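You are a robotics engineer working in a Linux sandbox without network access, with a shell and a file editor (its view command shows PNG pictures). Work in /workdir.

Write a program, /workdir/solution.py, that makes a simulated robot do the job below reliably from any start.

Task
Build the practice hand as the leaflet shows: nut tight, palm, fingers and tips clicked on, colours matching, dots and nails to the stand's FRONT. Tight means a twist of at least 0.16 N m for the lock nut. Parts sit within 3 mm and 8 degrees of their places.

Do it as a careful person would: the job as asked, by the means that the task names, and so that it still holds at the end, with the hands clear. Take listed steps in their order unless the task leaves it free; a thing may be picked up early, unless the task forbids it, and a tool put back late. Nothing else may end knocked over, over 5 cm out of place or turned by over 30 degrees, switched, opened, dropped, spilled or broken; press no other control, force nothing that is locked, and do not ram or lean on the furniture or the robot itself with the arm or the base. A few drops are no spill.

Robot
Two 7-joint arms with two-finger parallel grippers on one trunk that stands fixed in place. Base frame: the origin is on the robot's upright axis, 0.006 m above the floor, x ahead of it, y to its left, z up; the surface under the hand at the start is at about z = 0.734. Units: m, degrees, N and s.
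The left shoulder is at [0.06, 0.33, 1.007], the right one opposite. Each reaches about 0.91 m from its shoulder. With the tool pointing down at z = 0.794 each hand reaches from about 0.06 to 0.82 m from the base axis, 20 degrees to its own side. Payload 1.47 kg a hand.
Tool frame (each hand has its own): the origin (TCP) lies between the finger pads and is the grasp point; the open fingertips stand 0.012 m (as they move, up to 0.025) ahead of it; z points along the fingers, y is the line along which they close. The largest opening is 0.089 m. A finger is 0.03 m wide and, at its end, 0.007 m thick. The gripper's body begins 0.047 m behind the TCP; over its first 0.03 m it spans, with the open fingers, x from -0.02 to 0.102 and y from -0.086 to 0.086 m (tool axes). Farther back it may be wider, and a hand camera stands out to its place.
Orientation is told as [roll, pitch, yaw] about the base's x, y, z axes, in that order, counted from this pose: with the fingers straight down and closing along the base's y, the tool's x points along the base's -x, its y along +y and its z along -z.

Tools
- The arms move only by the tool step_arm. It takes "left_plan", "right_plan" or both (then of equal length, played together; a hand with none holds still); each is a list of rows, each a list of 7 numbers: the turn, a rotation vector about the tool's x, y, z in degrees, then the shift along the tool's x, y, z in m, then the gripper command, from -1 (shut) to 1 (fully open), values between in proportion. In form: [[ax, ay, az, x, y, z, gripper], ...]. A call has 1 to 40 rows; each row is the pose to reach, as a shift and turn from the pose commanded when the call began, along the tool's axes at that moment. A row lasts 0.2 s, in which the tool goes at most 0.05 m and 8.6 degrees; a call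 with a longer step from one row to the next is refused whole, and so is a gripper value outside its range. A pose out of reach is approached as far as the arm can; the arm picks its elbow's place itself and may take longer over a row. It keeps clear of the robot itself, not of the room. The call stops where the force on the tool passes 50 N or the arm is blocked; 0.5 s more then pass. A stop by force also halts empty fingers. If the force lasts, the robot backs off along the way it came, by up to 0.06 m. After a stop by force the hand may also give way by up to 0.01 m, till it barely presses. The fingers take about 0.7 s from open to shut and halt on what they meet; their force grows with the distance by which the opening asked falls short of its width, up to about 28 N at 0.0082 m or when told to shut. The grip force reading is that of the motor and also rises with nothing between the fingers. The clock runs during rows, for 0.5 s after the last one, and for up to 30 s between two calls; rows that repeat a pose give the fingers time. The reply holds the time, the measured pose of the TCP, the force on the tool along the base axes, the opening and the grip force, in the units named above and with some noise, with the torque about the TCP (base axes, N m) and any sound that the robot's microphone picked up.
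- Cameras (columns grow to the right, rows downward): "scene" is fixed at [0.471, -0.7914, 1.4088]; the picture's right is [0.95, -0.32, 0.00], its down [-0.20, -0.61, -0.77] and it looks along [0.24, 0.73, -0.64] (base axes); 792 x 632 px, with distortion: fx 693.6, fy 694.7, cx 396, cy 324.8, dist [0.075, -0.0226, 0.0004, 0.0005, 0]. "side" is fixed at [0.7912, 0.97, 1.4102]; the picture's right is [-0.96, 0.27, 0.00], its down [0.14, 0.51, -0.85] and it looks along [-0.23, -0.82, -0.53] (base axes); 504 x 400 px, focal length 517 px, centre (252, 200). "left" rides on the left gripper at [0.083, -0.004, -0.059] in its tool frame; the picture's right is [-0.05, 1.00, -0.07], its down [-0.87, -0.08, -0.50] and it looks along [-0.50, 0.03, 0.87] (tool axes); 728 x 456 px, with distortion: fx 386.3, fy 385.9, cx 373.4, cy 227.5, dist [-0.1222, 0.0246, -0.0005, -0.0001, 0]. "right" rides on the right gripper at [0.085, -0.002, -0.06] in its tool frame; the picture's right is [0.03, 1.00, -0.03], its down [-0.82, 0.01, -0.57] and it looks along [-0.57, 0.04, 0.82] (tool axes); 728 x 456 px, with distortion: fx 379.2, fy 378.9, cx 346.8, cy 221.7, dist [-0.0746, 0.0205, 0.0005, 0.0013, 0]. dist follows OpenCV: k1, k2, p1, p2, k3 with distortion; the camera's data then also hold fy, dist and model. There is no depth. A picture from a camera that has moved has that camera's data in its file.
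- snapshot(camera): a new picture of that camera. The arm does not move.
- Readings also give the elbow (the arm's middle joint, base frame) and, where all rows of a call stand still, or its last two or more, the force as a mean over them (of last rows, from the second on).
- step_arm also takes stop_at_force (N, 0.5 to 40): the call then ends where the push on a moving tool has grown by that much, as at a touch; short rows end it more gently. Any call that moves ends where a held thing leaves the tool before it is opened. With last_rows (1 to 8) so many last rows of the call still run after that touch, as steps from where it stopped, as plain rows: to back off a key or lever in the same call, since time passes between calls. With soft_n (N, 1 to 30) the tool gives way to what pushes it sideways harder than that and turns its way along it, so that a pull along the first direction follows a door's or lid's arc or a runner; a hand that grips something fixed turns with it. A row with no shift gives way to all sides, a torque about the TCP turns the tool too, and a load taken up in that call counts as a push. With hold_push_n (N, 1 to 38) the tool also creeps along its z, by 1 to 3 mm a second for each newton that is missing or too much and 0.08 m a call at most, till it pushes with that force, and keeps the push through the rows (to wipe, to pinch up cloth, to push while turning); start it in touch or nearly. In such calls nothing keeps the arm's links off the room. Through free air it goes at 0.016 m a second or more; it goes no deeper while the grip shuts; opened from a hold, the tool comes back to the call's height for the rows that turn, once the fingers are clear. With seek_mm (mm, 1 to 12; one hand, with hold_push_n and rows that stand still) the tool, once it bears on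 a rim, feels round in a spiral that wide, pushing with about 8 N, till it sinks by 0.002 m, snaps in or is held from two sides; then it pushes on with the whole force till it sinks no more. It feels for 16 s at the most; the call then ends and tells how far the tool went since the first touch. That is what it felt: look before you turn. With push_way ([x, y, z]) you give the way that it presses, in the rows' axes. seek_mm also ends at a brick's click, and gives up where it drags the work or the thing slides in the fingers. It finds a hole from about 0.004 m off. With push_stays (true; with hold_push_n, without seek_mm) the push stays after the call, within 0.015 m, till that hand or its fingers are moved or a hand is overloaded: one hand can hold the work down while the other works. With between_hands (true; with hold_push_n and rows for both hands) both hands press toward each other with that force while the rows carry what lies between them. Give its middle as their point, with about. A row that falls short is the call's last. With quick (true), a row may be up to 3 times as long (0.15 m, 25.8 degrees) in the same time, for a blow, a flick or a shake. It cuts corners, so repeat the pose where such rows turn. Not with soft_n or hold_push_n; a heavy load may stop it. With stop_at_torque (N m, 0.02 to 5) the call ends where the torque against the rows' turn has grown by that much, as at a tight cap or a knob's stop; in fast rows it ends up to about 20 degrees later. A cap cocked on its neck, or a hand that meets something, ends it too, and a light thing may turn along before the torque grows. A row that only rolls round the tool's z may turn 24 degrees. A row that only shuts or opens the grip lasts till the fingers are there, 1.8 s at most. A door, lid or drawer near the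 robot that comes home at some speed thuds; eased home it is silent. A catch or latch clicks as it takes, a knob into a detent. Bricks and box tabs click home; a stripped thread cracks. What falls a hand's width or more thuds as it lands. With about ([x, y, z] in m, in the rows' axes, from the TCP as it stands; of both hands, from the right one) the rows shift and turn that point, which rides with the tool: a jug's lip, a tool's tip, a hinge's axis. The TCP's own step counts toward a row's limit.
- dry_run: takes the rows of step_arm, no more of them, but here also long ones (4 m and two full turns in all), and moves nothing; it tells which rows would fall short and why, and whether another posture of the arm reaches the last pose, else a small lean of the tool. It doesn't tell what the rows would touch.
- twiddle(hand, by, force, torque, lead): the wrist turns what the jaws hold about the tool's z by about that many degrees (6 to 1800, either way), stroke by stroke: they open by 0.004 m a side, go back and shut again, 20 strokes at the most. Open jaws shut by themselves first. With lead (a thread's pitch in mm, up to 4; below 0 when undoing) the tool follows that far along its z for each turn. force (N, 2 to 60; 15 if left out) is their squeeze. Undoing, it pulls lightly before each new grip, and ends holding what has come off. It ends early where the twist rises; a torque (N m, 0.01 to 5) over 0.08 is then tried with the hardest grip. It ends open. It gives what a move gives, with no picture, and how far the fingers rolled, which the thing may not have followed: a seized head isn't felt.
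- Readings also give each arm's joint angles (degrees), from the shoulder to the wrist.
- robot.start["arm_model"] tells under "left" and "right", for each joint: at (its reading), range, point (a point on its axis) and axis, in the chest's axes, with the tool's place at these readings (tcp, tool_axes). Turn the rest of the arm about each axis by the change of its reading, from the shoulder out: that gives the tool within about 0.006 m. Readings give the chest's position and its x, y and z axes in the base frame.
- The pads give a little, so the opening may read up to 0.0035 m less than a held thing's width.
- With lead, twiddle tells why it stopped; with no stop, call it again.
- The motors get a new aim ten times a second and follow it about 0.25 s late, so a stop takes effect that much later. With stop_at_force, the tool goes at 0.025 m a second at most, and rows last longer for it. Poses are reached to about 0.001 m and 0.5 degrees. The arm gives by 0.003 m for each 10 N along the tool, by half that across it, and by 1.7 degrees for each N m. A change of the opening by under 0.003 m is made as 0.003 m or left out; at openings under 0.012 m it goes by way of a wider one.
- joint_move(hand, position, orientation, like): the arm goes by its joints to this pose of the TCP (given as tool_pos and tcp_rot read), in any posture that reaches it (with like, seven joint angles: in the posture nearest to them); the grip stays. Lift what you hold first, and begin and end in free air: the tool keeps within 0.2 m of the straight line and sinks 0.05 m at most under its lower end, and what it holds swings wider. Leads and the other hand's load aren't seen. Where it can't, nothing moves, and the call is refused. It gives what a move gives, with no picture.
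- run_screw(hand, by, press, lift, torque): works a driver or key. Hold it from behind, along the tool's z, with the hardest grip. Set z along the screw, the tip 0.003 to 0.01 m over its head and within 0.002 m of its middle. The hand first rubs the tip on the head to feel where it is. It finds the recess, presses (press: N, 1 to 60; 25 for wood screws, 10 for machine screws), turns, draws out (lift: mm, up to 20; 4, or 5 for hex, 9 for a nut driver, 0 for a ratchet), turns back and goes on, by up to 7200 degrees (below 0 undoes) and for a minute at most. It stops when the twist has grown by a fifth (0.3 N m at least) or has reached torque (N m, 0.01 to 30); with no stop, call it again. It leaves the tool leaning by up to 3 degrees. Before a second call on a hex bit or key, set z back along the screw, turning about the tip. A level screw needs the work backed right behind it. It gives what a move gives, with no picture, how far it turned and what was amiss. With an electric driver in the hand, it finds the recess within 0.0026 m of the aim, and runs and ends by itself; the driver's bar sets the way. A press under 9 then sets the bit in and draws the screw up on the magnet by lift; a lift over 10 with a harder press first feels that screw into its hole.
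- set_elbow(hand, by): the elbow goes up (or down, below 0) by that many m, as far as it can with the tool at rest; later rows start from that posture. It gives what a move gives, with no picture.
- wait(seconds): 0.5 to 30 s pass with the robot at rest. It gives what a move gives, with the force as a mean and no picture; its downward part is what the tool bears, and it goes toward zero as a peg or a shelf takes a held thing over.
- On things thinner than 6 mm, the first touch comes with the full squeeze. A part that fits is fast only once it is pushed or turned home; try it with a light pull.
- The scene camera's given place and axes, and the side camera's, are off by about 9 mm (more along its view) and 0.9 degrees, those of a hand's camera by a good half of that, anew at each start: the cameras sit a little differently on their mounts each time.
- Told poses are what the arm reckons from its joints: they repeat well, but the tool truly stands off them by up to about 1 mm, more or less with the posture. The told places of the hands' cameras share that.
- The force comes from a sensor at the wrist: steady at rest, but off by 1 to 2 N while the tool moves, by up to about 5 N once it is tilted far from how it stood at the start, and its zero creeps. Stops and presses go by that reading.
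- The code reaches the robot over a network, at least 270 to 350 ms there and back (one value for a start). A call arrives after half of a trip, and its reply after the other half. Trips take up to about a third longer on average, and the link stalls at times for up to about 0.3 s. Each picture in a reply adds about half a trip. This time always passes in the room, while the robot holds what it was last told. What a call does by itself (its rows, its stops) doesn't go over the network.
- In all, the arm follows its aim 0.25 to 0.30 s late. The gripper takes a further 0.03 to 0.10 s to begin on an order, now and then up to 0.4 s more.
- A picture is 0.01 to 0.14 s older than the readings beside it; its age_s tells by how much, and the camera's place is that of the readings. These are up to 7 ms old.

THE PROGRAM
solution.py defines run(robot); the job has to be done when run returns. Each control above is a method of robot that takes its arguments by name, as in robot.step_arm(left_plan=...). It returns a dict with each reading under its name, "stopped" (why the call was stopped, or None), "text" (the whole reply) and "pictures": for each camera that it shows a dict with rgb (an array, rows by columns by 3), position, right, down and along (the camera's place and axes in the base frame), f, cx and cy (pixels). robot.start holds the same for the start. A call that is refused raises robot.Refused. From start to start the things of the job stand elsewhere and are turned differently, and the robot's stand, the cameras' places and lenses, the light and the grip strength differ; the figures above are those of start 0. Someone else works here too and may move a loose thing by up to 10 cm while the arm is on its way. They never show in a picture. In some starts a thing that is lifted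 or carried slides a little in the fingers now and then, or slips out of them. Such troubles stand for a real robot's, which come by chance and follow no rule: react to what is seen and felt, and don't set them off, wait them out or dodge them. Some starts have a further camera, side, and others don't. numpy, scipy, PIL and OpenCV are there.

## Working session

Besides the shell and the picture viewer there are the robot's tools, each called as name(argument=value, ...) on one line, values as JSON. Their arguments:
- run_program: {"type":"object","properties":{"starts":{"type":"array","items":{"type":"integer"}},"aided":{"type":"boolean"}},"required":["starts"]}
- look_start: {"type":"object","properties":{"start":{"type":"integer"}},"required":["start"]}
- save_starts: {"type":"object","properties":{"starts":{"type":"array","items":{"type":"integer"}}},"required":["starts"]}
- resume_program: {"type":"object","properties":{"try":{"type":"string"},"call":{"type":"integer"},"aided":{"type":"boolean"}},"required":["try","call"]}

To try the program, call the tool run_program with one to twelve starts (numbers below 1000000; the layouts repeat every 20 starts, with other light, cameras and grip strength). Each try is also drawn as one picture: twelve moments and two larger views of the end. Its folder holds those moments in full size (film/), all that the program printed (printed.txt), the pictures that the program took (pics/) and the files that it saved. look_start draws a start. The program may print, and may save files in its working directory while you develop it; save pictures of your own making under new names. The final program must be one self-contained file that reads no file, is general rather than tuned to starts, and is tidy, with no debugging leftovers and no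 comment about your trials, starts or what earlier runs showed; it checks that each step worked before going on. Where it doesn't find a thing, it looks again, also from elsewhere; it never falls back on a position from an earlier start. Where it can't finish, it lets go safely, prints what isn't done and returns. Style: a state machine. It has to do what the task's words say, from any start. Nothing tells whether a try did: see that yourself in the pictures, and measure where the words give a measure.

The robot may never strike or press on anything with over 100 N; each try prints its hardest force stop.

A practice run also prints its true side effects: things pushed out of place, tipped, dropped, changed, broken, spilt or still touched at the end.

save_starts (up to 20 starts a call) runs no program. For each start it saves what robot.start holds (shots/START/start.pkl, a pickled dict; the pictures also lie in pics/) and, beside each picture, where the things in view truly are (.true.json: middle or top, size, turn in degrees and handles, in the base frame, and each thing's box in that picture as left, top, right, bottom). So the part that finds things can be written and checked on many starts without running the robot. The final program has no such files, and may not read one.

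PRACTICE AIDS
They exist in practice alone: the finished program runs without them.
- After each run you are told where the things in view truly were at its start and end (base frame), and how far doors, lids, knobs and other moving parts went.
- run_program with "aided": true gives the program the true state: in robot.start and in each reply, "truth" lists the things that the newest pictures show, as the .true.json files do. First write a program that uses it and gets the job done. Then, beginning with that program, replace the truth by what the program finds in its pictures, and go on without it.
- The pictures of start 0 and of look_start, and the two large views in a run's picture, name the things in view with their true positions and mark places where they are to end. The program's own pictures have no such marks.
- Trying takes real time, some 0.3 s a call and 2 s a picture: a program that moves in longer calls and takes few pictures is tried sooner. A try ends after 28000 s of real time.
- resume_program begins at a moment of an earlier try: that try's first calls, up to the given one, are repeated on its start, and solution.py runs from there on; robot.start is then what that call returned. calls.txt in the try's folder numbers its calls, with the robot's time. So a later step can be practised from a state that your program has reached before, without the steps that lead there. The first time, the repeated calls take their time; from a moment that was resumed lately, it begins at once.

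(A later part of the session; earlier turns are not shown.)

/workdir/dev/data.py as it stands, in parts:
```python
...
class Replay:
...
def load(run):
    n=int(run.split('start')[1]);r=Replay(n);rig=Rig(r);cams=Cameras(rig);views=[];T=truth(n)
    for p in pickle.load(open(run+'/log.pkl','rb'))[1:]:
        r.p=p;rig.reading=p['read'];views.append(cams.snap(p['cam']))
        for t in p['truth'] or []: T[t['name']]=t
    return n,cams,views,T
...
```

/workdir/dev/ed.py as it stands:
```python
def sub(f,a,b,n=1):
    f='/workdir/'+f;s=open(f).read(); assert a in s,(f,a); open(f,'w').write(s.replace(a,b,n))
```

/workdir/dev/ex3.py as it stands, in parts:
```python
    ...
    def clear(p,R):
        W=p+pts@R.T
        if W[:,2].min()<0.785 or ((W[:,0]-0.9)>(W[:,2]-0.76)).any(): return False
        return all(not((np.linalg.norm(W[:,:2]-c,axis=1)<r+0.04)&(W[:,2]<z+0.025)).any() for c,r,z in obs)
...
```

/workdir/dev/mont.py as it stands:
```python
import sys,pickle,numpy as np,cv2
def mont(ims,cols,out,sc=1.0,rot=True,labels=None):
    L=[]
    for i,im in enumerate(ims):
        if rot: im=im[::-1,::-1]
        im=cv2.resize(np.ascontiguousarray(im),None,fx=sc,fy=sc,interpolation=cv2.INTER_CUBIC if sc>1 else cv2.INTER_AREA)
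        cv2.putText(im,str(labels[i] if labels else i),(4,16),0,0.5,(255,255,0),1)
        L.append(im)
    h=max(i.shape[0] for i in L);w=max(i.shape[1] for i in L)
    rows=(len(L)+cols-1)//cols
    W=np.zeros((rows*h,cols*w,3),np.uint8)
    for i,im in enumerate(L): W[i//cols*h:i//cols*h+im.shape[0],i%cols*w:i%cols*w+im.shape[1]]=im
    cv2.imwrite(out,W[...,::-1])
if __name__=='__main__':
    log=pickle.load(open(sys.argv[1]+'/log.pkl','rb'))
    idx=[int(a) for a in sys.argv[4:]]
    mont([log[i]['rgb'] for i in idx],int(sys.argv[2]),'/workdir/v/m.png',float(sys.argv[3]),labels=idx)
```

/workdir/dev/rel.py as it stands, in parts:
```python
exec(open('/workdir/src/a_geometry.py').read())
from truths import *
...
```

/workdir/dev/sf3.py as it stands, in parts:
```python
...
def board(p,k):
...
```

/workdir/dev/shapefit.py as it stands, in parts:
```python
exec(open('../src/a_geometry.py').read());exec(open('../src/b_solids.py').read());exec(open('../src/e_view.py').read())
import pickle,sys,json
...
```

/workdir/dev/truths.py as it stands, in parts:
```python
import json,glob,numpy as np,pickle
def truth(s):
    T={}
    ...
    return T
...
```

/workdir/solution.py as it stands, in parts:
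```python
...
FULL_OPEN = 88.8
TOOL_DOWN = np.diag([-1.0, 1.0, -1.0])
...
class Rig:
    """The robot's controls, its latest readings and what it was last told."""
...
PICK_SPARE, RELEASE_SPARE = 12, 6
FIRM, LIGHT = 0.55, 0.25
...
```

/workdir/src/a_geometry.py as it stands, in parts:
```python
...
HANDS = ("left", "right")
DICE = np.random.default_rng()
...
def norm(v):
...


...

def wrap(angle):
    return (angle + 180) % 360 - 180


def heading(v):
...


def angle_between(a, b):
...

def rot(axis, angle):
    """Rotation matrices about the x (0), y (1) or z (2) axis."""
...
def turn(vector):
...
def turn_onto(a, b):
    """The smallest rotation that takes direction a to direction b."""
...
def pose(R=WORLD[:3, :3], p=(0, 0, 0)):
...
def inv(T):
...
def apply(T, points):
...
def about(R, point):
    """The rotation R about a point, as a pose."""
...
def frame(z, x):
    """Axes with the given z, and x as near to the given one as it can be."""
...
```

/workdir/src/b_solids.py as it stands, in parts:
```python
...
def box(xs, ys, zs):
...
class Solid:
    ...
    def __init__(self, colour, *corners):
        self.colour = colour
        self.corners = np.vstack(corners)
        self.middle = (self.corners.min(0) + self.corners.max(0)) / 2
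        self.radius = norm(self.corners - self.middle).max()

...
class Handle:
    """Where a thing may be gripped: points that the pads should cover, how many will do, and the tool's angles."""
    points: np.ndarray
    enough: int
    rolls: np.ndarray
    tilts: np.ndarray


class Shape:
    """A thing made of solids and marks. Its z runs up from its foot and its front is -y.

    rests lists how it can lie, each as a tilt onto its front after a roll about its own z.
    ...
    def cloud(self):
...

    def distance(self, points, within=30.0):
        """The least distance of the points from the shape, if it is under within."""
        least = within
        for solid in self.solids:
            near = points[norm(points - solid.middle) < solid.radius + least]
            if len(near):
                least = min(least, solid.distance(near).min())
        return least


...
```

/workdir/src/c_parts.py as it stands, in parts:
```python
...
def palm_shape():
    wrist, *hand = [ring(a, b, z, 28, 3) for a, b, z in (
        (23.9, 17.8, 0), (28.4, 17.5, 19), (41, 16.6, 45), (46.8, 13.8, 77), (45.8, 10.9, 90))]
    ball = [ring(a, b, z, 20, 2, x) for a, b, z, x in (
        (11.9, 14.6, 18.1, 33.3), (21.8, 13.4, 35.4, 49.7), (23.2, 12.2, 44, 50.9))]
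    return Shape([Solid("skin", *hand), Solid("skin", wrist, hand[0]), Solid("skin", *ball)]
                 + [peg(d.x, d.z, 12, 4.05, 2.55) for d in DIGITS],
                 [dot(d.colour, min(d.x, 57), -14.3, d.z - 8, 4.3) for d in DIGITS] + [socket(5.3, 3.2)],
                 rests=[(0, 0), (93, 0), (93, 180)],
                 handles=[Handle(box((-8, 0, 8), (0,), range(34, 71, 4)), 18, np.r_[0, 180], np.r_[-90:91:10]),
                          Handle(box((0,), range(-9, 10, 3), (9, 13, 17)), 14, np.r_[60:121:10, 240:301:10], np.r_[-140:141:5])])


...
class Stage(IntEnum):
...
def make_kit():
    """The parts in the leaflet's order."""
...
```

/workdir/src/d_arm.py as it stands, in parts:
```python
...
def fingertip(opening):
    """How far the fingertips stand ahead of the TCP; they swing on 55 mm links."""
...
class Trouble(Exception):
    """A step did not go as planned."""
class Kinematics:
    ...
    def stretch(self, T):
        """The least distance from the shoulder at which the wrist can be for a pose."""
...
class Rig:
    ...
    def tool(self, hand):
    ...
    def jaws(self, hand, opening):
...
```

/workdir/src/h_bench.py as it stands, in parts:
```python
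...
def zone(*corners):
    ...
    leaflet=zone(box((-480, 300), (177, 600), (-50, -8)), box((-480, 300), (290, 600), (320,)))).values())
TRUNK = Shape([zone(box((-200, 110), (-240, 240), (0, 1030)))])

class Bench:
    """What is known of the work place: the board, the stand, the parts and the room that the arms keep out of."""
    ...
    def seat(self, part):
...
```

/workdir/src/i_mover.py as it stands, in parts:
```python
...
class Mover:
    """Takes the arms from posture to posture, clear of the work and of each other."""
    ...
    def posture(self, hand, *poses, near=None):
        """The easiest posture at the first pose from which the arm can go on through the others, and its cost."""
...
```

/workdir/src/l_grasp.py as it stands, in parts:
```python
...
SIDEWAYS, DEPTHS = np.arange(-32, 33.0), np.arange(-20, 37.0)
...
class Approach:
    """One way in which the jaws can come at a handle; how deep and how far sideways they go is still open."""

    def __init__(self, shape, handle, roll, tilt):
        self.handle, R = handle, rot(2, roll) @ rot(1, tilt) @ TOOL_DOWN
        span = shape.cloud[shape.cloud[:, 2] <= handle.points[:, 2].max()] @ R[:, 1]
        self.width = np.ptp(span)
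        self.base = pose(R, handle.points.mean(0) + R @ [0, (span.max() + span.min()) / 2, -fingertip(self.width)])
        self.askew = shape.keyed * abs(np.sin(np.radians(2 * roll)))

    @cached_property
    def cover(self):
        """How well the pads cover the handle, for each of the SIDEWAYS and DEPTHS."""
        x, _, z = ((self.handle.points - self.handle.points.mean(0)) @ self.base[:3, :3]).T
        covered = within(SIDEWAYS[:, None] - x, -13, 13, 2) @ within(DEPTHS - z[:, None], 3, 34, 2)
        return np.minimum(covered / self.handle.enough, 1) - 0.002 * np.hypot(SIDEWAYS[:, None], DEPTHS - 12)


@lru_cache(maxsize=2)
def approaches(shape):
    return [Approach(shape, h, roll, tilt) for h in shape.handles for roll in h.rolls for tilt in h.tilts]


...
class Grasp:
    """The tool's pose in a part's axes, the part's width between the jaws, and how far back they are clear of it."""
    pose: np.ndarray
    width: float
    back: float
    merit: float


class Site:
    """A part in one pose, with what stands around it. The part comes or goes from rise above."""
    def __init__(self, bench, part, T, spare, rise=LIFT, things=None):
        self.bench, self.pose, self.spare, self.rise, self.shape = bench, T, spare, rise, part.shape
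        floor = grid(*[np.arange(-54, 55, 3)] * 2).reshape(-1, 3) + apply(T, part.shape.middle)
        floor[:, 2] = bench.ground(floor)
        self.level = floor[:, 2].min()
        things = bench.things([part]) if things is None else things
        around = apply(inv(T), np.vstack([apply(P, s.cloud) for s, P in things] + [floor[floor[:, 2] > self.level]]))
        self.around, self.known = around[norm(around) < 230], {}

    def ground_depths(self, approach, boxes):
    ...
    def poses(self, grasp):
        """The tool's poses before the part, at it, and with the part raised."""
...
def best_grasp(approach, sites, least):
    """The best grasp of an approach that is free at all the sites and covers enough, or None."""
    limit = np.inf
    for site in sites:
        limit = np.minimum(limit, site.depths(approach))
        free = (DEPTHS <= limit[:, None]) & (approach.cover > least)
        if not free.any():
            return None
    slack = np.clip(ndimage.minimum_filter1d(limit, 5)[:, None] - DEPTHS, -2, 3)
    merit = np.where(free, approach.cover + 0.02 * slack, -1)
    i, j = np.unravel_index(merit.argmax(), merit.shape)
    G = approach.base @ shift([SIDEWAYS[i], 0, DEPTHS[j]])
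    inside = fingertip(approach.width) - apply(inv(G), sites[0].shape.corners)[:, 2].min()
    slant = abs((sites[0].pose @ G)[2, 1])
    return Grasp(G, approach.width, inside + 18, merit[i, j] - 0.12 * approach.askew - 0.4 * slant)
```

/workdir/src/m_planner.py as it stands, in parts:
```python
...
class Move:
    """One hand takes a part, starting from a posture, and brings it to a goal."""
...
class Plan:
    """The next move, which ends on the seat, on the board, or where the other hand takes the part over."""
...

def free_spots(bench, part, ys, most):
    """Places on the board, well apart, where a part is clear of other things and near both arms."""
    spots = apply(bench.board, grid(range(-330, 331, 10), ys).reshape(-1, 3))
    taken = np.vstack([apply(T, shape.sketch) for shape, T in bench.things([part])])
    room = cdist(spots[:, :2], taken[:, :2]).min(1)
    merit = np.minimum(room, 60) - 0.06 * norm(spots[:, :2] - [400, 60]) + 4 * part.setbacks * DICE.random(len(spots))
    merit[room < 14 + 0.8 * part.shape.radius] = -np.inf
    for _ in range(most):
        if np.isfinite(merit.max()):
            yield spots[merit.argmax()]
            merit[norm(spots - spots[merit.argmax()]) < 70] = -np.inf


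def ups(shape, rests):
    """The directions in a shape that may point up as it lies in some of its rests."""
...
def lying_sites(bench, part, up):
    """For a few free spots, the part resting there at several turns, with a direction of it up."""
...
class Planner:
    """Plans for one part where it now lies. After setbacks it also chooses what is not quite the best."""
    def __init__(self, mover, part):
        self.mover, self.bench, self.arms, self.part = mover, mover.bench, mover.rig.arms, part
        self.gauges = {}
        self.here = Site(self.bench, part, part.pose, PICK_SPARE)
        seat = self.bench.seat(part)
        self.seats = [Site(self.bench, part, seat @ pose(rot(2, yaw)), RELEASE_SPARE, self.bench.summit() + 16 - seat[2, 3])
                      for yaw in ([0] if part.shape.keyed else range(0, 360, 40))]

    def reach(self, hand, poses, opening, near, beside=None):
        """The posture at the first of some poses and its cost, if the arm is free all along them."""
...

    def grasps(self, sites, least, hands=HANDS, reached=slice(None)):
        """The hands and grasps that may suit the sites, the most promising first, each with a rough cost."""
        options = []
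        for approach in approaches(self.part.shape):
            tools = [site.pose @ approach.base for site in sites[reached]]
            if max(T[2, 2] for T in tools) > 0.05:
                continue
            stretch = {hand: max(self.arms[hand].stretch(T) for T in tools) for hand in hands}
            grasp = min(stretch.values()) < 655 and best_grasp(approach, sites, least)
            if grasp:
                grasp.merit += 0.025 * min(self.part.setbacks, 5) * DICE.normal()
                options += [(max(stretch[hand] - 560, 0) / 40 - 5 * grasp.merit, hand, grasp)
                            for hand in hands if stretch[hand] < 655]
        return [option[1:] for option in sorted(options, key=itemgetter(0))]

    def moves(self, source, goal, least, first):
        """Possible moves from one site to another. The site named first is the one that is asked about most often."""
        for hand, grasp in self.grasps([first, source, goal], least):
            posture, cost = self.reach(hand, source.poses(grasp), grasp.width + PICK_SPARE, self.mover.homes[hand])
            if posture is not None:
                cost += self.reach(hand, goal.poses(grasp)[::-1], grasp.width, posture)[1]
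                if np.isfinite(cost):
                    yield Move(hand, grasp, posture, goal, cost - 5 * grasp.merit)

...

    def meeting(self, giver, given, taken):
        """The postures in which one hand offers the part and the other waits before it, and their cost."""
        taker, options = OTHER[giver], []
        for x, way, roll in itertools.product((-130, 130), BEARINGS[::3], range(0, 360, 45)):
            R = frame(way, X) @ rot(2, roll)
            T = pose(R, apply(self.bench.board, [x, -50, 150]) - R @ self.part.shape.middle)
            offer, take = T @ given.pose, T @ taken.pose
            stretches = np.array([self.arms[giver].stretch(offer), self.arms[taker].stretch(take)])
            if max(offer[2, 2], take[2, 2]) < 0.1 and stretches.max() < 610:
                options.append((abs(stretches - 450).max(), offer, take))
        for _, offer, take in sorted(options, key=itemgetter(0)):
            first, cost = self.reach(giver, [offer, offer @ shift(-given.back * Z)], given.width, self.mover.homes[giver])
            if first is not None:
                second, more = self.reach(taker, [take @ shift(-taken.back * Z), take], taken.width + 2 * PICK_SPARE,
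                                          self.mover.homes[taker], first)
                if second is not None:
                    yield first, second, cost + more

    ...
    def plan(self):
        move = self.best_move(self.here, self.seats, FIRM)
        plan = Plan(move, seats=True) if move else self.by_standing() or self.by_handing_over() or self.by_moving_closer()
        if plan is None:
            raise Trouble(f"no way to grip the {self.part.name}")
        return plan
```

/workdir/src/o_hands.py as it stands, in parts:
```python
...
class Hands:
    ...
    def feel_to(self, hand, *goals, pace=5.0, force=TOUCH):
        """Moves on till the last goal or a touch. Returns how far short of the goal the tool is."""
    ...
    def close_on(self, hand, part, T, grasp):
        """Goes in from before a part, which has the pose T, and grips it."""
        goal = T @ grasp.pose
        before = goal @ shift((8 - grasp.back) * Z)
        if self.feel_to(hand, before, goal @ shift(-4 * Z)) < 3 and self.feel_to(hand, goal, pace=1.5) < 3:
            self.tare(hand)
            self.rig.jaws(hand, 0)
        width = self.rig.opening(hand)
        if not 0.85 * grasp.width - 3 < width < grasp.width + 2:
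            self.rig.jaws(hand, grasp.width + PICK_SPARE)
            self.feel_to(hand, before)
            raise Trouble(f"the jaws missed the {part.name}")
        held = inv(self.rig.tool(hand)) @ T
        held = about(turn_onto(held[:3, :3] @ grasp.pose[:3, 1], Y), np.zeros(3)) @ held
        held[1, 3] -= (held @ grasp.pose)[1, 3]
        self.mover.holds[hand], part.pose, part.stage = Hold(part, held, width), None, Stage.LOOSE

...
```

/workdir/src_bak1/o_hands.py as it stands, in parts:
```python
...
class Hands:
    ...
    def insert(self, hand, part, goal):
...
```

```bash
cd /workdir; for d in runs/010*; do echo $d; ls -l --time-style=full-iso $d | head -8 | cut -c30-; wc -l $d/calls.txt; tail -1 $d/calls.txt | cut -c1-100; done; cat dev/data.py; ps aux | grep python | head
```

```text
runs/010_start2

464 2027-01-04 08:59:09.966495597 +0000 calls.pkl
379 1970-01-01 00:00:00.000000000 +0000 calls.txt
096 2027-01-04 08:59:58.278293913 +0000 film
124 1970-01-01 00:00:00.000000000 +0000 film.png
018 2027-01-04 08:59:09.966495597 +0000 log.txt
480 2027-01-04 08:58:57.552461327 +0000 pics
755 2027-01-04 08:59:09.966495597 +0000 printed.txt
1223 runs/010_start2/calls.txt
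1223 2369.1 s joint_move
runs/010_start3

197 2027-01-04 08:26:25.032621806 +0000 calls.pkl
407 1970-01-01 00:00:00.000000000 +0000 calls.txt
096 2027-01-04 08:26:40.078115009 +0000 film
475 1970-01-01 00:00:00.000000000 +0000 film.png
539 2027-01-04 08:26:25.032621806 +0000 log.txt
096 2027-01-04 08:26:21.755944781 +0000 pics
502 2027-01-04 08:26:25.032621806 +0000 printed.txt
315 runs/010_start3/calls.txt
315 622.8 s joint_move
runs/010_start7

323 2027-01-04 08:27:50.286223446 +0000 calls.pkl
578 1970-01-01 00:00:00.000000000 +0000 calls.txt
096 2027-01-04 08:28:04.898223980 +0000 film
056 1970-01-01 00:00:00.000000000 +0000 film.png
021 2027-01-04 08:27:50.286223446 +0000 log.txt
288 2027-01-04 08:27:47.384814067 +0000 pics
550 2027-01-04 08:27:50.286223446 +0000 printed.txt
371 runs/010_start7/calls.txt
371 704.9 s joint_move
import sys,pickle,time,glob,os
for f in sorted(glob.glob('/workdir/src/*.py')): exec(compile(open(f).read(),f,'exec'))
from mont import mont
from truths import truth
np.set_printoptions(precision=2,suppress=True,linewidth=170)
class Replay:
    class Refused(Exception): pass
    def __init__(s,n): s.start=pickle.load(open(f'/workdir/shots/{n}/start.pkl','rb'))
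    def snapshot(s,camera): return {'pictures':{camera:s.p}}
RUNS=sorted(glob.glob('/workdir/runs/00[67]_*'),key=lambda r:int(r.split('start')[1]))
def load(run):
    n=int(run.split('start')[1]);r=Replay(n);rig=Rig(r);cams=Cameras(rig);views=[];T=truth(n)
    for p in pickle.load(open(run+'/log.pkl','rb'))[1:]:
        r.p=p;rig.reading=p['read'];views.append(cams.snap(p['cam']))
        for t in p['truth'] or []: T[t['name']]=t
    return n,cams,views,T
def ready(run):
    n,cams,views,T=load(run);cams.mounts,z,_=pickle.load(open(f'/workdir/dev/cal{n}.pkl','rb'))
    for h in HANDS: cams.rig.arms[h].zeros=z[h]
    for v in views: cams.place(v)
    return n,cams,views,T
SH={'wrist collar':COLLAR,'wrist sleeve':SLEEVE,'lock nut':NUT,'practice palm':PALM}
for d in DIGITS:
    SH['practice thumb' if d.name=='thumb' else f'practice {d.name} finger']=finger_shape(d.colour,d.half_width,d.length)
    SH[f'{d.colour} nail fingertip']=tip_shape(d.colour,.92*d.half_width)
def tpose(t):
    R=rot(2,t['yaw'])@rot(0,t['tilt']);return pose(R,np.array(t['centre'])*1e3-R@SH[t['name']].middle)
def show(sh,T,v,px=200,others=(),pad=10):
    P,N=outline(sh,T,v,others);u=v.project(sh.corners,T);m=(u.min(0)+u.max(0))/2;s=px/((u.max(0)-u.min(0)).max()+pad)
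    im=cv2.warpAffine(v.rgb,np.array([[s,0,px/2-s*m[0]],[0,s,px/2-s*m[1]]]),(px,px),flags=cv2.INTER_CUBIC)
    for q in (v.project(P,T)-m)*s+px/2: cv2.circle(im,(int(q[0]*16),int(q[1]*16)),10,(0,255,0),-1,cv2.LINE_AA,4)
    return im
NAMES={'collar':'wrist collar','sleeve':'wrist sleeve','nut':'lock nut','palm':'practice palm'}
for d in DIGITS:
    NAMES[d.name+' finger']='practice thumb' if d.name=='thumb' else f'practice {d.name} finger';NAMES[d.name+' tip']=f'{d.colour} nail fingertip'
def balanced(run):
    n,cams,views,T=ready(run);B=pickle.load(open(f'/workdir/dev/cal{n}.pkl','rb'))[2]
    for h in HANDS:
        vs=[v for v in views if v.hand==h];g=balance(vs,B)
        for v in vs: v.grey=g
    return n,cams,views,T,B
agent     4357  0.0  0.0   4320  2620 ?        S    17:42   0:00 grep python
```

View /workdir/start0/pics/000_scene.png

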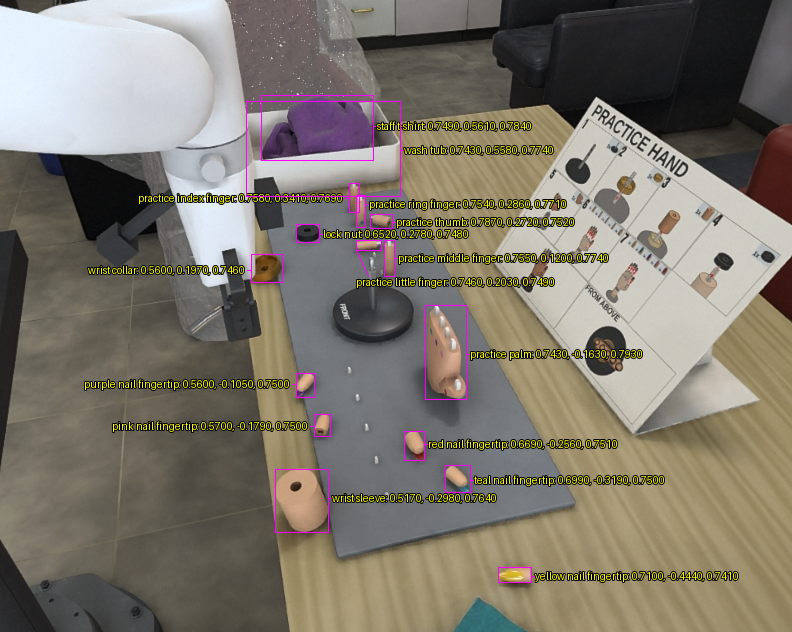

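```bash
cd /workdir/dev; cat > p2.py <<'E'
from data import *
def setup(n,name):
    kit=make_kit();rig=Rig(Replay(n));bench=Bench(kit);bench.board=pickle.load(open(f'cal{n}.pkl','rb'))[2];bench.stand=bench.board;mover=Mover(rig,bench)
    rig.reading=dict(rig.reading)
    for h in HANDS: rig.reading[h+'_joint angles']=mover.homes[h]
    for p,T in zip(kit,pickle.load(open(f'found{n}.pkl','rb'))): p.pose=T
    for p in kit:
        if p.name==name: return mover,p
        p.pose=bench.seat(p);p.stage=Stage.CHECKED
def gd(g):
    G=g.pose
    return f"m{g.merit:.2f} th{angle_between(G[:3,2],-Z)*np.sign(G[2,0]+1e-9):.0f} ph{wrap(heading(G[:3,1])-90):.0f}"
if __name__=='__main__':
  for n,name in ((3,'palm'),(3,'little tip'),(11,'thumb finger')):
    mover,p=setup(n,name);b=mover.bench;P=Planner(mover,p)
    print('==',n,name,b.board[:3,3],heading(b.board[:3,0]),'on board',apply(inv(b.board),p.centre),'axis',p.pose[:3,2],'front',-p.pose[:3,1])
    print([(q.name,norm(q.centre-p.centre).round()) for q in b.parts if q is not p and q.pose is not None and norm(q.centre-p.centre)<110])
    g=P.grasps([P.here],LIGHT);print(len(g))
    ok=[(h,x,P.reach(h,P.here.poses(x),x.width+PICK_SPARE,mover.homes[h])[1]) for h,x in g]
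    ok2=[o for o in ok if np.isfinite(o[2])];print(len(ok2),[(h[0],gd(x),round(c,1)) for h,x,c in ok2[:12]])
    print([(h[0],gd(x),[round(mover.rig.arms[h].stretch(T)) for T in P.here.poses(x)],round(mover.posture(h,*P.here.poses(x))[1],1)) for h,x,c in ok[:12]])
    s=P.seats[0];g=P.grasps([s],FIRM);ok=[(h,x,P.reach(h,s.poses(x)[::-1],x.width,mover.homes[h])[1]) for h,x in g[:300]]
    ok2=[o for o in ok if np.isfinite(o[2])];print('seat',len(g),len(ok2),[(h[0],gd(x),round(c,1)) for h,x,c in ok2[:12]])
E
OMP_NUM_THREADS=1 timeout 500 python p2.py | sed 's/np.float64//g'
```

```text
== 3 palm [694.01  62.26 741.26] -86.1288852359411 on board [174.23  59.48  51.21] axis [0. 0. 1.] front [-1.   -0.07  0.  ]
[('little tip', (94.0))]
13
0 []
[('l', 'm1.02 th60 ph-180', [623, 651, 647], inf), ('r', 'm1.04 th20 ph0', [656, 651, 654], inf), ('r', 'm1.04 th-20 ph-180', [656, 651, 654], inf), ('r', 'm1.03 th60 ph0', [653, 648, 645], inf), ('r', 'm1.00 th30 ph0', [650, 645, 648], inf), ('r', 'm1.00 th-30 ph-180', [650, 645, 648], inf), ('r', 'm0.97 th50 ph0', [648, 644, 643], inf), ('r', 'm0.97 th-50 ph-180', [648, 644, 643], inf), ('l', 'm0.97 th50 ph-180', [631, 656, 654], inf), ('r', 'm0.91 th40 ph0', [647, 643, 644], inf), ('r', 'm0.91 th-40 ph-180', [647, 643, 644], inf), ('l', 'm0.69 th-50 ph0', [632, 657, 655], inf)]
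seat 79 65 [('l', 'm1.06 th-90 ph0', (1.9)), ('l', 'm1.06 th-80 ph0', (1.6)), ('l', 'm1.06 th80 ph-180', (1.9)), ('l', 'm1.06 th90 ph-180', (2.2)), ('l', 'm1.05 th-70 ph0', (1.4)), ('l', 'm1.05 th70 ph-180', (1.7)), ('l', 'm1.03 th-60 ph0', (1.4)), ('l', 'm1.03 th60 ph-180', (1.5)), ('l', 'm0.97 th-50 ph0', (1.4)), ('l', 'm0.97 th50 ph-180', (1.4)), ('l', 'm1.00 th-30 ph0', (1.4)), ('l', 'm1.00 th30 ph-180', (1.3))]
== 3 little tip [694.01  62.26 741.26] -86.1288852359411 on board [153.51 139.79   6.42] axis [-0.05  0.99  0.13] front [-0.04  0.12 -0.99]
[]
0
0 []
[]
seat 272 170 [('l', 'm0.92 th-90 ph0', (1.4)), ('l', 'm0.92 th90 ph-180', (1.7)), ('l', 'm0.88 th-90 ph10', (1.4)), ('l', 'm0.88 th90 ph-170', (1.8)), ('l', 'm0.87 th-80 ph0', (1.3)), ('l', 'm0.87 th80 ph-180', (1.5)), ('l', 'm0.87 th-85 ph0', (1.3)), ('l', 'm0.87 th85 ph-180', (1.6)), ('l', 'm0.84 th-90 ph20', (1.3)), ('l', 'm0.84 th90 ph-160', (1.7)), ('l', 'm0.83 th-75 ph10', (1.2)), ('l', 'm0.83 th75 ph-170', (1.4))]
== 11 thumb finger [696.71  63.08 742.14] -93.42658063708176 on board [-52.34 122.79  10.31] axis [0.36 0.93 0.01] front [ 0.93 -0.35 -0.07]
[('middle finger', (94.0))]
2
0 []
[('l', 'm0.16 th-90 ph-20', [639, 648, 648], inf), ('l', 'm0.16 th90 ph160', [639, 648, 648], inf)]
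seat 332 208 [('r', 'm1.06 th90 ph0', (1.9)), ('r', 'm1.06 th-90 ph-180', (1.6)), ('r', 'm1.06 th85 ph0', (1.9)), ('r', 'm1.06 th-85 ph-180', (1.5)), ('r', 'm1.05 th80 ph0', (1.8)), ('r', 'm1.05 th-80 ph-180', (1.5)), ('r', 'm1.05 th75 ph0', (1.7)), ('r', 'm1.05 th-75 ph-180', (1.4)), ('r', 'm1.05 th70 ph0', (1.6)), ('r', 'm1.05 th-70 ph-180', (1.4)), ('r', 'm1.03 th65 ph0', (1.5)), ('r', 'm1.03 th-65 ph-180', (1.3))]
```

```bash
cd /workdir/dev; cat > /tmp/ed1.py <<'E'
import sys; sys.path.insert(0,'/workdir/dev')
from ed import sub
sub('src/b_solids.py','''    """Where a thing may be gripped: points that the pads should cover, how many will do, and the tool's angles."""
    points: np.ndarray
    enough: int
    rolls: np.ndarray
    tilts: np.ndarray
''','''    """Where a thing may be gripped: points that the pads should cover, how many will do, and the tool's angles.

    Only what lies below top comes between the jaws.
    """
    points: np.ndarray
    enough: int
    rolls: np.ndarray
    tilts: np.ndarray
    top: float = np.inf
''')
sub('src/c_parts.py','''np.r_[60:121:10, 240:301:10], np.r_[-140:141:5])])''','''np.r_[60:121:10, 240:301:10], np.r_[-140:141:5], 17)])''')
sub('src/l_grasp.py','''    def __init__(self, shape, handle, roll, tilt):
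        self.handle, R = handle, rot(2, roll) @ rot(1, tilt) @ TOOL_DOWN
        span = shape.cloud[shape.cloud[:, 2] <= handle.points[:, 2].max()] @ R[:, 1]
        self.width = np.ptp(span)
        self.base = pose(R, handle.points.mean(0) + R @ [0, (span.max() + span.min()) / 2, -fingertip(self.width)])
        self.askew = shape.keyed * abs(np.sin(np.radians(2 * roll)))
''','''    def __init__(self, shape, handle, R):
        middle = handle.points.mean(0)
        span = (shape.cloud[shape.cloud[:, 2] <= handle.top] - middle) @ R[:, 1]
        self.handle, self.width = handle, np.ptp(span)
        self.base = pose(R, middle + R @ [0, (span.max() + span.min()) / 2, -fingertip(min(self.width, FULL_OPEN))])
        self.askew = 2 * abs(shape.keyed * R[0, 1] * R[1, 1]) + 6 * abs(R[2, 1]) * norm(R[:2, 1])
''')
sub('src/l_grasp.py','''        return np.minimum(covered / self.handle.enough, 1) - 0.002 * np.hypot(SIDEWAYS[:, None], DEPTHS - 12)
''','''        return np.float16(np.minimum(covered / self.handle.enough, 1) - 0.002 * np.hypot(SIDEWAYS[:, None], DEPTHS - 12))
''')
sub('src/l_grasp.py','''@lru_cache(maxsize=2)
def approaches(shape):
    return [Approach(shape, h, roll, tilt) for h in shape.handles for roll in h.rolls for tilt in h.tilts]
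''','''@lru_cache(maxsize=1)
def square_approaches(shape):
    """The approaches in which the jaws close across a shape's axis."""
    return [Approach(shape, handle, rot(2, roll) @ rot(1, tilt) @ TOOL_DOWN)
            for handle in shape.handles for roll in handle.rolls for tilt in handle.tilts]


def level_approaches(shape, up):
    """The approaches in which the jaws close level on a resting shape, even if they then turn it."""
    ways = (Approach(shape, handle, frame(up, X + 0.1 * Y) @ rot(2, roll) @ rot(1, tilt) @ TOOL_DOWN)
            for handle in shape.handles for roll in range(0, 360, 10) for tilt in range(-60, 61, 10))
    return [approach for approach in ways if approach.width < FULL_OPEN - 8]
''')
sub('src/l_grasp.py','''        self.around, self.known = around[norm(around) < 230], {}
''','''        self.around, self.approaches, self.known = around[norm(around) < 230], square_approaches(part.shape), {}
''')
sub('src/m_planner.py','''        self.gauges = {}
''','''        self.gauges, self.sifted = {}, set()
''')
sub('src/m_planner.py','''    def grasps(self, sites, least, hands=HANDS, reached=slice(None)):
        """The hands and grasps that may suit the sites, the most promising first, each with a rough cost."""
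        options = []
        for approach in approaches(self.part.shape):
            tools = [site.pose @ approach.base for site in sites[reached]]
            if max(T[2, 2] for T in tools) > 0.05:
                continue
            stretch = {hand: max(self.arms[hand].stretch(T) for T in tools) for hand in hands}
            grasp = min(stretch.values()) < 655 and best_grasp(approach, sites, least)
            if grasp:
                grasp.merit += 0.025 * min(self.part.setbacks, 5) * DICE.normal()
                options += [(max(stretch[hand] - 560, 0) / 40 - 5 * grasp.merit, hand, grasp)
                            for hand in hands if stretch[hand] < 655]
        return [option[1:] for option in sorted(options, key=itemgetter(0))]
''','''    def stretches(self, approach, sites, hands=HANDS):
        """The hands that may reach an approach at all the sites, each with how far it has to stretch."""
        tools = [site.pose @ approach.base for site in sites]
        if max(T[2, 2] for T in tools) > 0.05:
            return []
        return [(hand, stretch) for hand in hands if (stretch := max(map(self.arms[hand].stretch, tools))) < 655]

    def grasps(self, sites, least, hands=HANDS, reached=slice(None), most=1000):
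        """The hands and grasps that may suit the sites, the most promising first; most limits how many are tried."""
        first, options = sites[0], []
        if first not in self.sifted:
            self.sifted.add(first)
            first.approaches = [a for a in first.approaches if self.stretches(a, [first]) and best_grasp(a, [first], LIGHT)]
        reachable = [(a, stretches) for a in first.approaches if (stretches := self.stretches(a, sites[reached], hands))]
        for approach, stretches in reachable[::len(reachable) // most + 1]:
            if grasp := best_grasp(approach, sites, least):
                grasp.merit += 0.025 * min(self.part.setbacks, 5) * DICE.normal()
                options += [(max(stretch - 560, 0) / 40 - 5 * grasp.merit, hand, grasp) for hand, stretch in stretches]
        return [option[1:] for option in sorted(options, key=itemgetter(0))]
''')
s=open('/workdir/src/m_planner.py').read()
a=s.index('    def moves(self');b=s.index('    def meeting(self')
s=s[:a]+'''    def moves(self, source, goal, grasps):
        """The moves from one site to another that the arms can make with some grasps."""
        for hand, grasp in grasps:
            posture, cost = self.reach(hand, source.poses(grasp), grasp.width + PICK_SPARE, self.mover.homes[hand])
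            if posture is not None:
                cost += self.reach(hand, goal.poses(grasp)[::-1], grasp.width, posture)[1]
                if np.isfinite(cost):
                    yield Move(hand, grasp, posture, goal, cost - 5 * grasp.merit)

    def best_move(self, source, goals, least, among=5):
        return cheapest(move for goal in goals
                        for move in itertools.islice(self.moves(source, goal, self.grasps([source, goal], least)), among))

    def by_standing(self):
        """A plan that stands the part on the board so that it can be seated from there.

        Near the table's edge even a level gripper has room to do that.
        """
        moves, seat = [], self.seats[0]
        for spot in (*free_spots(self.bench, self.part, range(-70, 41, 10), 3), *free_spots(self.bench, self.part, (-108, -100), 5)):
            for yaw in range(-180, 180, 20):
                site = Site(self.bench, self.part, pose(self.bench.board[:3, :3] @ rot(2, yaw), spot), PICK_SPARE)
                move = self.best_move(self.here, [site], LIGHT, 3)
                onward = move and next(self.moves(site, seat, self.grasps([seat, site], FIRM, most=40)), None)
                if onward or move and self.part.pose[2, 2] < 0.9:
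                    move.cost += (onward.cost if onward else 4) + (yaw / 180) ** 2
                    moves.append(move)
            if any(move.cost < 3 for move in moves):
                break
        return moves and Plan(cheapest(moves))

    def by_moving_closer(self):
        """A plan that lays the part, as it lies, in a free place near the arms."""
        shape, up = self.part.shape, self.part.pose[2, :3]
        source = copy(self.here)
        source.approaches = self.here.approaches + level_approaches(shape, up)
        for sites in lying_sites(self.bench, self.part, max(ups(shape, shape.rests[:2]), key=up.dot)):
            move = norm(apply(sites[0].pose, shape.middle) - self.part.centre) > 40 and self.best_move(source, sites, LIGHT)
            if move:
                return Plan(move)
        return None

'''+s[b:]
s=s.replace('''def free_spots(''','''def cheapest(moves):
    return min(moves, key=lambda move: move.cost, default=None)


def free_spots(''',1)
s=s.replace("move = self.best_move(self.here, self.seats, FIRM)","move = self.best_move(self.here, self.seats, FIRM, 4 + 12 // len(self.seats))")
open('/workdir/src/m_planner.py','w').write(s)
sub('src/h_bench.py','TRUNK = Shape([zone(box((-200, 110), (-240, 240), (0, 1030)))])','TRUNK = Shape([zone(box((-200, 110), (-240, 240), (0, 1030))), zone(box((-200, 205), (-490, 490), (0, 750)))])')
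sub('src/o_hands.py','''        """Goes in from before a part, which has the pose T, and grips it."""''','''        """Goes in from before a part, which has the pose T, and grips it. The opening tells how far the jaws turned it."""''')
sub('src/o_hands.py','''        if not 0.85 * grasp.width - 3 < width < grasp.width + 2:
            self.rig.jaws(hand, grasp.width + PICK_SPARE)
            self.feel_to(hand, before)
            raise Trouble(f"the jaws missed the {part.name}")
        held = inv(self.rig.tool(hand)) @ T
        held = about(turn_onto(held[:3, :3] @ grasp.pose[:3, 1], Y), np.zeros(3)) @ held
        held[1, 3] -= (held @ grasp.pose)[1, 3]
''','''        ways = (turn(yaw * T[2, :3]) @ grasp.pose[:3, 1] for yaw in sorted(range(-80, 81, 5), key=abs))
        across = next((way for way in ways if 0.92 * np.ptp(grasp.body @ way) - 3.5 < width), None)
        if across is None or width > grasp.width + 2:
            self.rig.jaws(hand, grasp.width + PICK_SPARE)
            self.feel_to(hand, before)
            raise Trouble(f"the jaws missed the {part.name}")
        held = inv(self.rig.tool(hand)) @ T
        held = about(turn_onto(held[:3, :3] @ across, Y), apply(held, grasp.body.mean(0))) @ held
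        held[1, 3] -= midway(apply(held, grasp.body))[1]
''')
sub('src/l_grasp.py','''        span = (shape.cloud[shape.cloud[:, 2] <= handle.top] - middle) @ R[:, 1]
''','''        span = (shape.below(handle.top) - middle) @ R[:, 1]
''')
sub('src/l_grasp.py','(span.max() + span.min()) / 2','midway(span)')
sub('src/l_grasp.py','''    """The tool's pose in a part's axes, the part's width between the jaws, and how far back they are clear of it."""
    pose: np.ndarray
''','''    """The tool's pose in a part's axes, the points and width between the jaws, and how far back they are clear."""
    pose: np.ndarray
    body: np.ndarray
''')
sub('src/l_grasp.py','''    return Grasp(G, approach.width, inside + 18, merit[i, j] - 0.12 * approach.askew - 0.4 * slant)''','''    return Grasp(G, shape.below(approach.handle.top), approach.width, inside + 18, merit[i, j] - 0.12 * approach.askew - 0.4 * slant)''')
sub('src/l_grasp.py','''    limit = np.inf
    for site in sites:''','''    limit, shape = np.inf, sites[0].shape
    for site in sites:''')
sub('src/l_grasp.py','sites[0].shape.corners','shape.corners')
sub('src/b_solids.py','''    def distance(self, points, within=30.0):''','''    def below(self, height):
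        return self.cloud if height > self.height else self.cloud[self.cloud[:, 2] <= height]

    def distance(self, points, within=30.0):''')
sub('src/b_solids.py','(self.corners.min(0) + self.corners.max(0)) / 2','midway(self.corners)',2)
sub('src/a_geometry.py','''def wrap(angle):''','''def midway(values):
    return (values.min(0) + values.max(0)) / 2


def wrap(angle):''')
E
python /tmp/ed1.py; export OMP_NUM_THREADS=1; (timeout 500 python p1.py 3 4 5 > a.txt 2>&1 &) ; timeout 500 python p1.py 11 12 14 > b.txt 2>&1; sleep 20; cat a.txt b.txt | cut -c1-150
```

```text
== 3 [694.  62. 741.]
collar [524. 269.] t8: [l m0.82 th-40 ph-160 c-1.6 e40 2s]
sleeve [ 713. -279.] t0: [r m1.06 th30 ph160 c-2.8 e30 1s]
nut [604. 334.] t1: [l m0.77 th20 ph-180 c-2.0 e20 1s]
palm [ 765. -108.] t0: [r m0.85 th40 ph-14 c-0.9 e40 3s] [l m0.91 th40 ph-180 c-1.2 e40 0s]
thumb finger [683. 326.] t89: [l m1.02 th89 ph-174 c-3.4 e12 3s] [l m0.25 th55 ph90 c2.1 e55 2s] [l m1.01 th25 ph-180 c-0.7 e25 1s]
index finger [704. 385.] t0: [l m1.00 th-40 ph-10 c-0.3 e40 1s]
middle finger [725. 189.] t0: [l m1.06 th20 ph0 c-4.6 e20 8s] [l m1.04 th-45 ph0 c-3.0 e45 1s]
ring finger [715. 340.] t0: [l m0.91 th-5 ph40 c4.1 e5 1s]
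little finger [712. 226.] t0: [l m1.02 th40 ph-180 c-2.8 e40 1s]
thumb tip [ 553. -150.] t88: [l m0.66 th-10 ph-90 c3.8 e10 21s] [r m0.61 th50 ph-10 c-0.1 e50 1s]
index tip [ 745. -321.] t86: [r m0.77 th90 ph90 c5.4 e90 2s] [l m0.78 th-35 ph10 c-1.1 e35 1s]
middle tip [589. -86.] t89: [l m0.74 th80 ph90 c4.4 e80 5s] [l m0.80 th50 ph-180 c-0.4 e50 1s]
ring tip [ 607. -344.] t66: [r m0.73 th-5 ph-90 c3.0 e5 16s] [l m0.80 th-60 ph0 c-0.0 e60 2s]
little tip [844. -81.] t83: [r m0.18 th86 ph6 c2.5 e52 1s] [l m0.24 th-25 ph-90 c3.5 e25 6s] [l m0.47 th-20 ph30 c0.5 e20 1s]
== 4 [702.  62. 756.]
collar [581.  78.] t13: [l m0.78 th-40 ph-100 c-1.8 e40 1s]
sleeve [ 657. -312.] t0: [r m1.05 th30 ph-160 c-2.8 e30 1s]
nut [647. 335.] t1: [l m0.77 th20 ph160 c-2.0 e20 1s]
palm [ 704. -140.] t96: [r m0.84 th-90 ph-80 c-4.1 e9 7s] HO l m1.05 th-70 ph0 c0.0 e70
thumb finger [790. 288.] t88: [l m0.63 th90 ph170 c8.4 e90 2s] [l m1.01 th25 ph-180 c0.7 e25 1s]
index finger [762. 389.] t0: [l m0.94 th30 ph-40 c3.7 e30 1s]
middle finger [753. 191.] t90: [l m0.56 th90 ph80 c6.3 e90 3s] [l m0.95 th-50 ph10 c-2.0 e50 1s]
ring finger [746. 333.] t0: [l m1.06 th25 ph0 c-4.4 e25 9s] [l m1.00 th50 ph-170 c-2.5 e50 1s]
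little finger [741. 221.] t0: [l m0.90 th40 ph-170 c-1.8 e40 1s]
thumb tip [ 573. -152.] t87: [r m0.42 th-25 ph-90 c2.4 e25 6s] [r m0.78 th50 ph0 c-0.2 e50 1s]
index tip [ 601. -293.] t87: [r m0.85 th85 ph90 c4.2 e85 4s] [l m0.80 th45 ph-170 c0.0 e45 1s]
middle tip [578. -16.] t87: [r m0.29 th-30 ph-90 c2.4 e30 3s] [r m0.75 th40 ph-20 c-0.9 e40 1s]
ring tip [ 583. -196.] t87: [l m0.29 th-25 ph-90 c5.0 e25 12s] [l m0.80 th-60 ph0 c0.9 e60 1s]
little tip [ 780. -108.] t93: [r m0.44 th-91 ph145 c0.2 e28 4s] [l m0.26 th-25 ph-170 c5.5 e25 12s] [l m0.47 th-20 ph30 c1.3 e20 1s]
== 5 [691. 129. 751.]
collar [536. 234.] t10: [l m0.82 th-40 ph-160 c-1.6 e40 2s]
sleeve [ 741. -243.] t0: [r m1.05 th40 ph-180 c-2.6 e40 1s]
nut [594. 380.] t0: [l m0.78 th10 ph160 c-2.1 e10 1s]
palm [766. -39.] t0: [l m1.02 th60 ph-180 c-0.1 e60 0s]
thumb finger [659. 304.] t88: [l m0.59 th-30 ph0 c0.4 e30 3s] [l m1.01 th25 ph-180 c-1.9 e25 1s]
index finger [688. 464.] t1: [l m1.05 th-25 ph0 c0.4 e25 1s]
middle finger [713. 255.] t89: [l m0.16 th90 ph100 c6.1 e90 4s] [l m1.00 th-25 ph10 c-2.2 e25 1s]
ring finger [687. 410.] t89: [l m0.74 th75 ph90 c0.3 e75 3s] [l m1.05 th45 ph-180 c-2.3 e45 1s]
little finger [706. 291.] t0: [l m1.01 th-35 ph0 c-2.1 e35 1s]
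thumb tip [611. -83.] t88: [r m0.23 th-35 ph-90 c5.2 e35 8s] [r m0.61 th50 ph-10 c1.2 e50 1s]
index tip [ 600. -186.] t85: [r m0.86 th80 ph90 c2.6 e80 2s] [l m0.82 th-35 ph0 c-0.9 e35 1s]
middle tip [634. -24.] t87: [l m0.42 th-25 ph-90 c2.7 e25 3s] [l m0.76 th45 ph-180 c-1.2 e45 1s]
ring tip [ 612. -291.] t89: [r m0.53 th85 ph90 c7.5 e85 3s] [l m0.62 th-15 ph10 c1.5 e15 2s]
little tip [554. -73.] t100: [l m0.06 th20 ph-50 c5.4 e20 15s] [l m0.57 th45 ph-180 c-0.4 e45 1s]
== 11 [697.  63. 742.]
collar [848. 173.] t10: [l m0.71 th20 ph-160 c0.8 e20 1s] [l m0.83 th-40 ph20 c-1.2 e40 1s]
sleeve [ 685. -352.] t11: [r m1.02 th-50 ph-80 c-2.6 e50 1s]
nut [662. 335.] t1: [l m0.77 th20 ph160 c-2.0 e20 1s]
palm [ 746. -114.] t0: [r m0.97 th-50 ph-180 c-1.8 e50 0s]
thumb finger [822. 108.] t90: [l m0.71 th-79 ph-3 c0.5 e29 1s] [l m0.26 th65 ph170 c2.4 e65 2s] [r m0.91 th30 ph-10 c-2.1 e30 1s]
index finger [756. 390.] t0: [l m1.06 th20 ph90 c-5.2 e20 9s] [l m1.05 th-40 ph90 c-2.9 e40 1s]
middle finger [755. 169.] t0: [l m1.06 th35 ph90 c-4.8 e35 7s] [l m0.99 th50 ph-170 c-2.0 e50 1s]
ring finger [763. 312.] t88: [l m0.39 th-35 ph-80 c-0.5 e35 3s] [l m0.97 th45 ph-170 c-2.2 e45 1s]
little finger [750. 238.] t0: [l m0.94 th-35 ph10 c-2.2 e35 1s]
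thumb tip [ 564. -150.] t87: [r m0.23 th65 ph90 c3.8 e65 13s] [r m0.79 th45 ph0 c-0.4 e45 1s]
index tip [ 531. -311.] t72: [r m0.32 th70 ph110 c2.5 e70 6s] [r m0.80 th-50 ph-180 c-0.8 e50 1s]
middle tip [581. -26.] t88: [l m0.30 th-25 ph-90 c3.5 e25 11s] [r m0.80 th-45 ph170 c-0.9 e45 1s]
ring tip [ 583. -314.] t90: [r m0.17 th65 ph80 c5.9 e65 10s] [l m0.42 th15 ph-140 c1.3 e15 2s]
little tip [ 676. -220.] t95: [r m0.16 th-35 ph-170 c5.0 e35 4s] [l m0.47 th20 ph-150 c0.4 e20 2s]
== 12 [684.  80. 749.]
collar [605. 254.] t170: [l m0.72 th-130 ph100 c-1.5 e40 4s] HO r m0.82 th50 ph-40 c0.0 e50
sleeve [ 691. -309.] t0: [r m1.06 th30 ph160 c-2.8 e30 1s]
nut [615. 344.] t1: [l m0.78 th10 ph140 c-2.1 e10 1s]
palm [731. -87.] t90: [r m0.68 th95 ph90 c-2.9 e5 6s] HO l m1.06 th-80 ph0 c0.0 e80
thumb finger [744. 341.] t89: [l m1.01 th90 ph90 c5.0 e90 2s] [l m1.01 th25 ph-180 c-0.3 e25 1s]
index finger [694. 424.] t0: [l m0.96 th25 ph-60 c-0.4 e25 1s]
middle finger [723. 206.] t90: [l m1.01 th85 ph90 c2.7 e85 4s] [l m1.05 th-35 ph0 c-2.5 e35 1s]
ring finger [705. 365.] t0: [l m0.91 th-5 ph40 c2.0 e5 1s]
little finger [710. 295.] t88: [l m0.95 th88 ph-174 c-2.9 e11 6s] [l m0.92 th90 ph100 c2.2 e90 3s] [l m0.99 th-30 ph0 c-2.3 e30 1s]
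thumb tip [ 664. -382.] t87: [r m0.36 th65 ph90 c3.9 e65 9s] [r m0.61 th-50 ph170 c-0.1 e50 2s]
index tip [ 593. -229.] t87: [r m0.86 th80 ph90 c2.6 e80 10s] [l m0.78 th-35 ph10 c-1.2 e35 1s]
middle tip [547. -73.] t85: [r m0.86 th80 ph90 c3.1 e80 6s] [l m0.60 th-40 ph0 c-0.3 e40 1s]
ring tip [ 817. -131.] t93: [r m0.24 th133 ph90 c1.6 e46 5s] [l m0.24 th-30 ph-90 c2.7 e30 3s] [l m0.57 th40 ph-180 c-0.4 e40 1s]
little tip [ 656. -115.] t93: [r m0.88 th93 ph13 c-0.9 e6 12s] [l m0.73 th85 ph10 c5.2 e85 10s] [l m0.66 th-10 ph20 c0.8 e10 1s]
== 14 [690. 156. 744.]
collar [555. 292.] t14: [l m0.82 th-40 ph80 c-2.1 e40 1s]
sleeve [ 558. -144.] t0: [l m1.06 th20 ph-180 c-3.0 e20 2s]
nut [610. 408.] t0: [l m0.79 th10 ph160 c-2.2 e10 1s]
palm [764. -12.] t0: [l m1.01 th60 ph-180 c-0.4 e60 0s]
thumb finger [759. 453.] t89: [l m0.56 th65 ph90 c1.7 e65 2s] [l m1.01 th25 ph-180 c-2.3 e25 1s]
index finger [709. 446.] t0: [l m0.98 th20 ph-70 c-2.1 e20 1s]
middle finger [719. 296.] t89: [l m0.85 th85 ph80 c2.3 e85 3s] [l m1.05 th-35 ph0 c-2.4 e35 1s]
ring finger [703. 489.] t1: [l m0.93 th10 ph-150 c-0.8 e10 1s]
little finger [727. 329.] t1: [l m0.96 th15 ph-160 c-2.3 e15 1s]
thumb tip [ 608. -107.] t88: [l m0.68 th-10 ph-90 c4.7 e10 17s] [l m0.65 th10 ph-150 c1.4 e10 2s]
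index tip [ 743. -209.] t86: [l m0.22 th-30 ph-90 c4.3 e30 9s] [l m0.79 th25 ph-160 c-2.0 e25 1s]
middle tip [696.  54.] t92: [l m0.31 th-122 ph-85 c0.5 e35 6s] [l m0.24 th-20 ph-90 c2.5 e20 9s] [l m0.80 th50 ph-180 c-1.5 e50 1s]
ring tip [813. -24.] t86: [l m0.25 th-25 ph-90 c5.0 e25 9s] [l m0.82 th-5 ph10 c0.8 e5 1s]
little tip [606. -15.] t92: [l m0.76 th90 ph10 c5.5 e90 4s] [l m0.77 th-5 ph20 c0.5 e5 2s]
```

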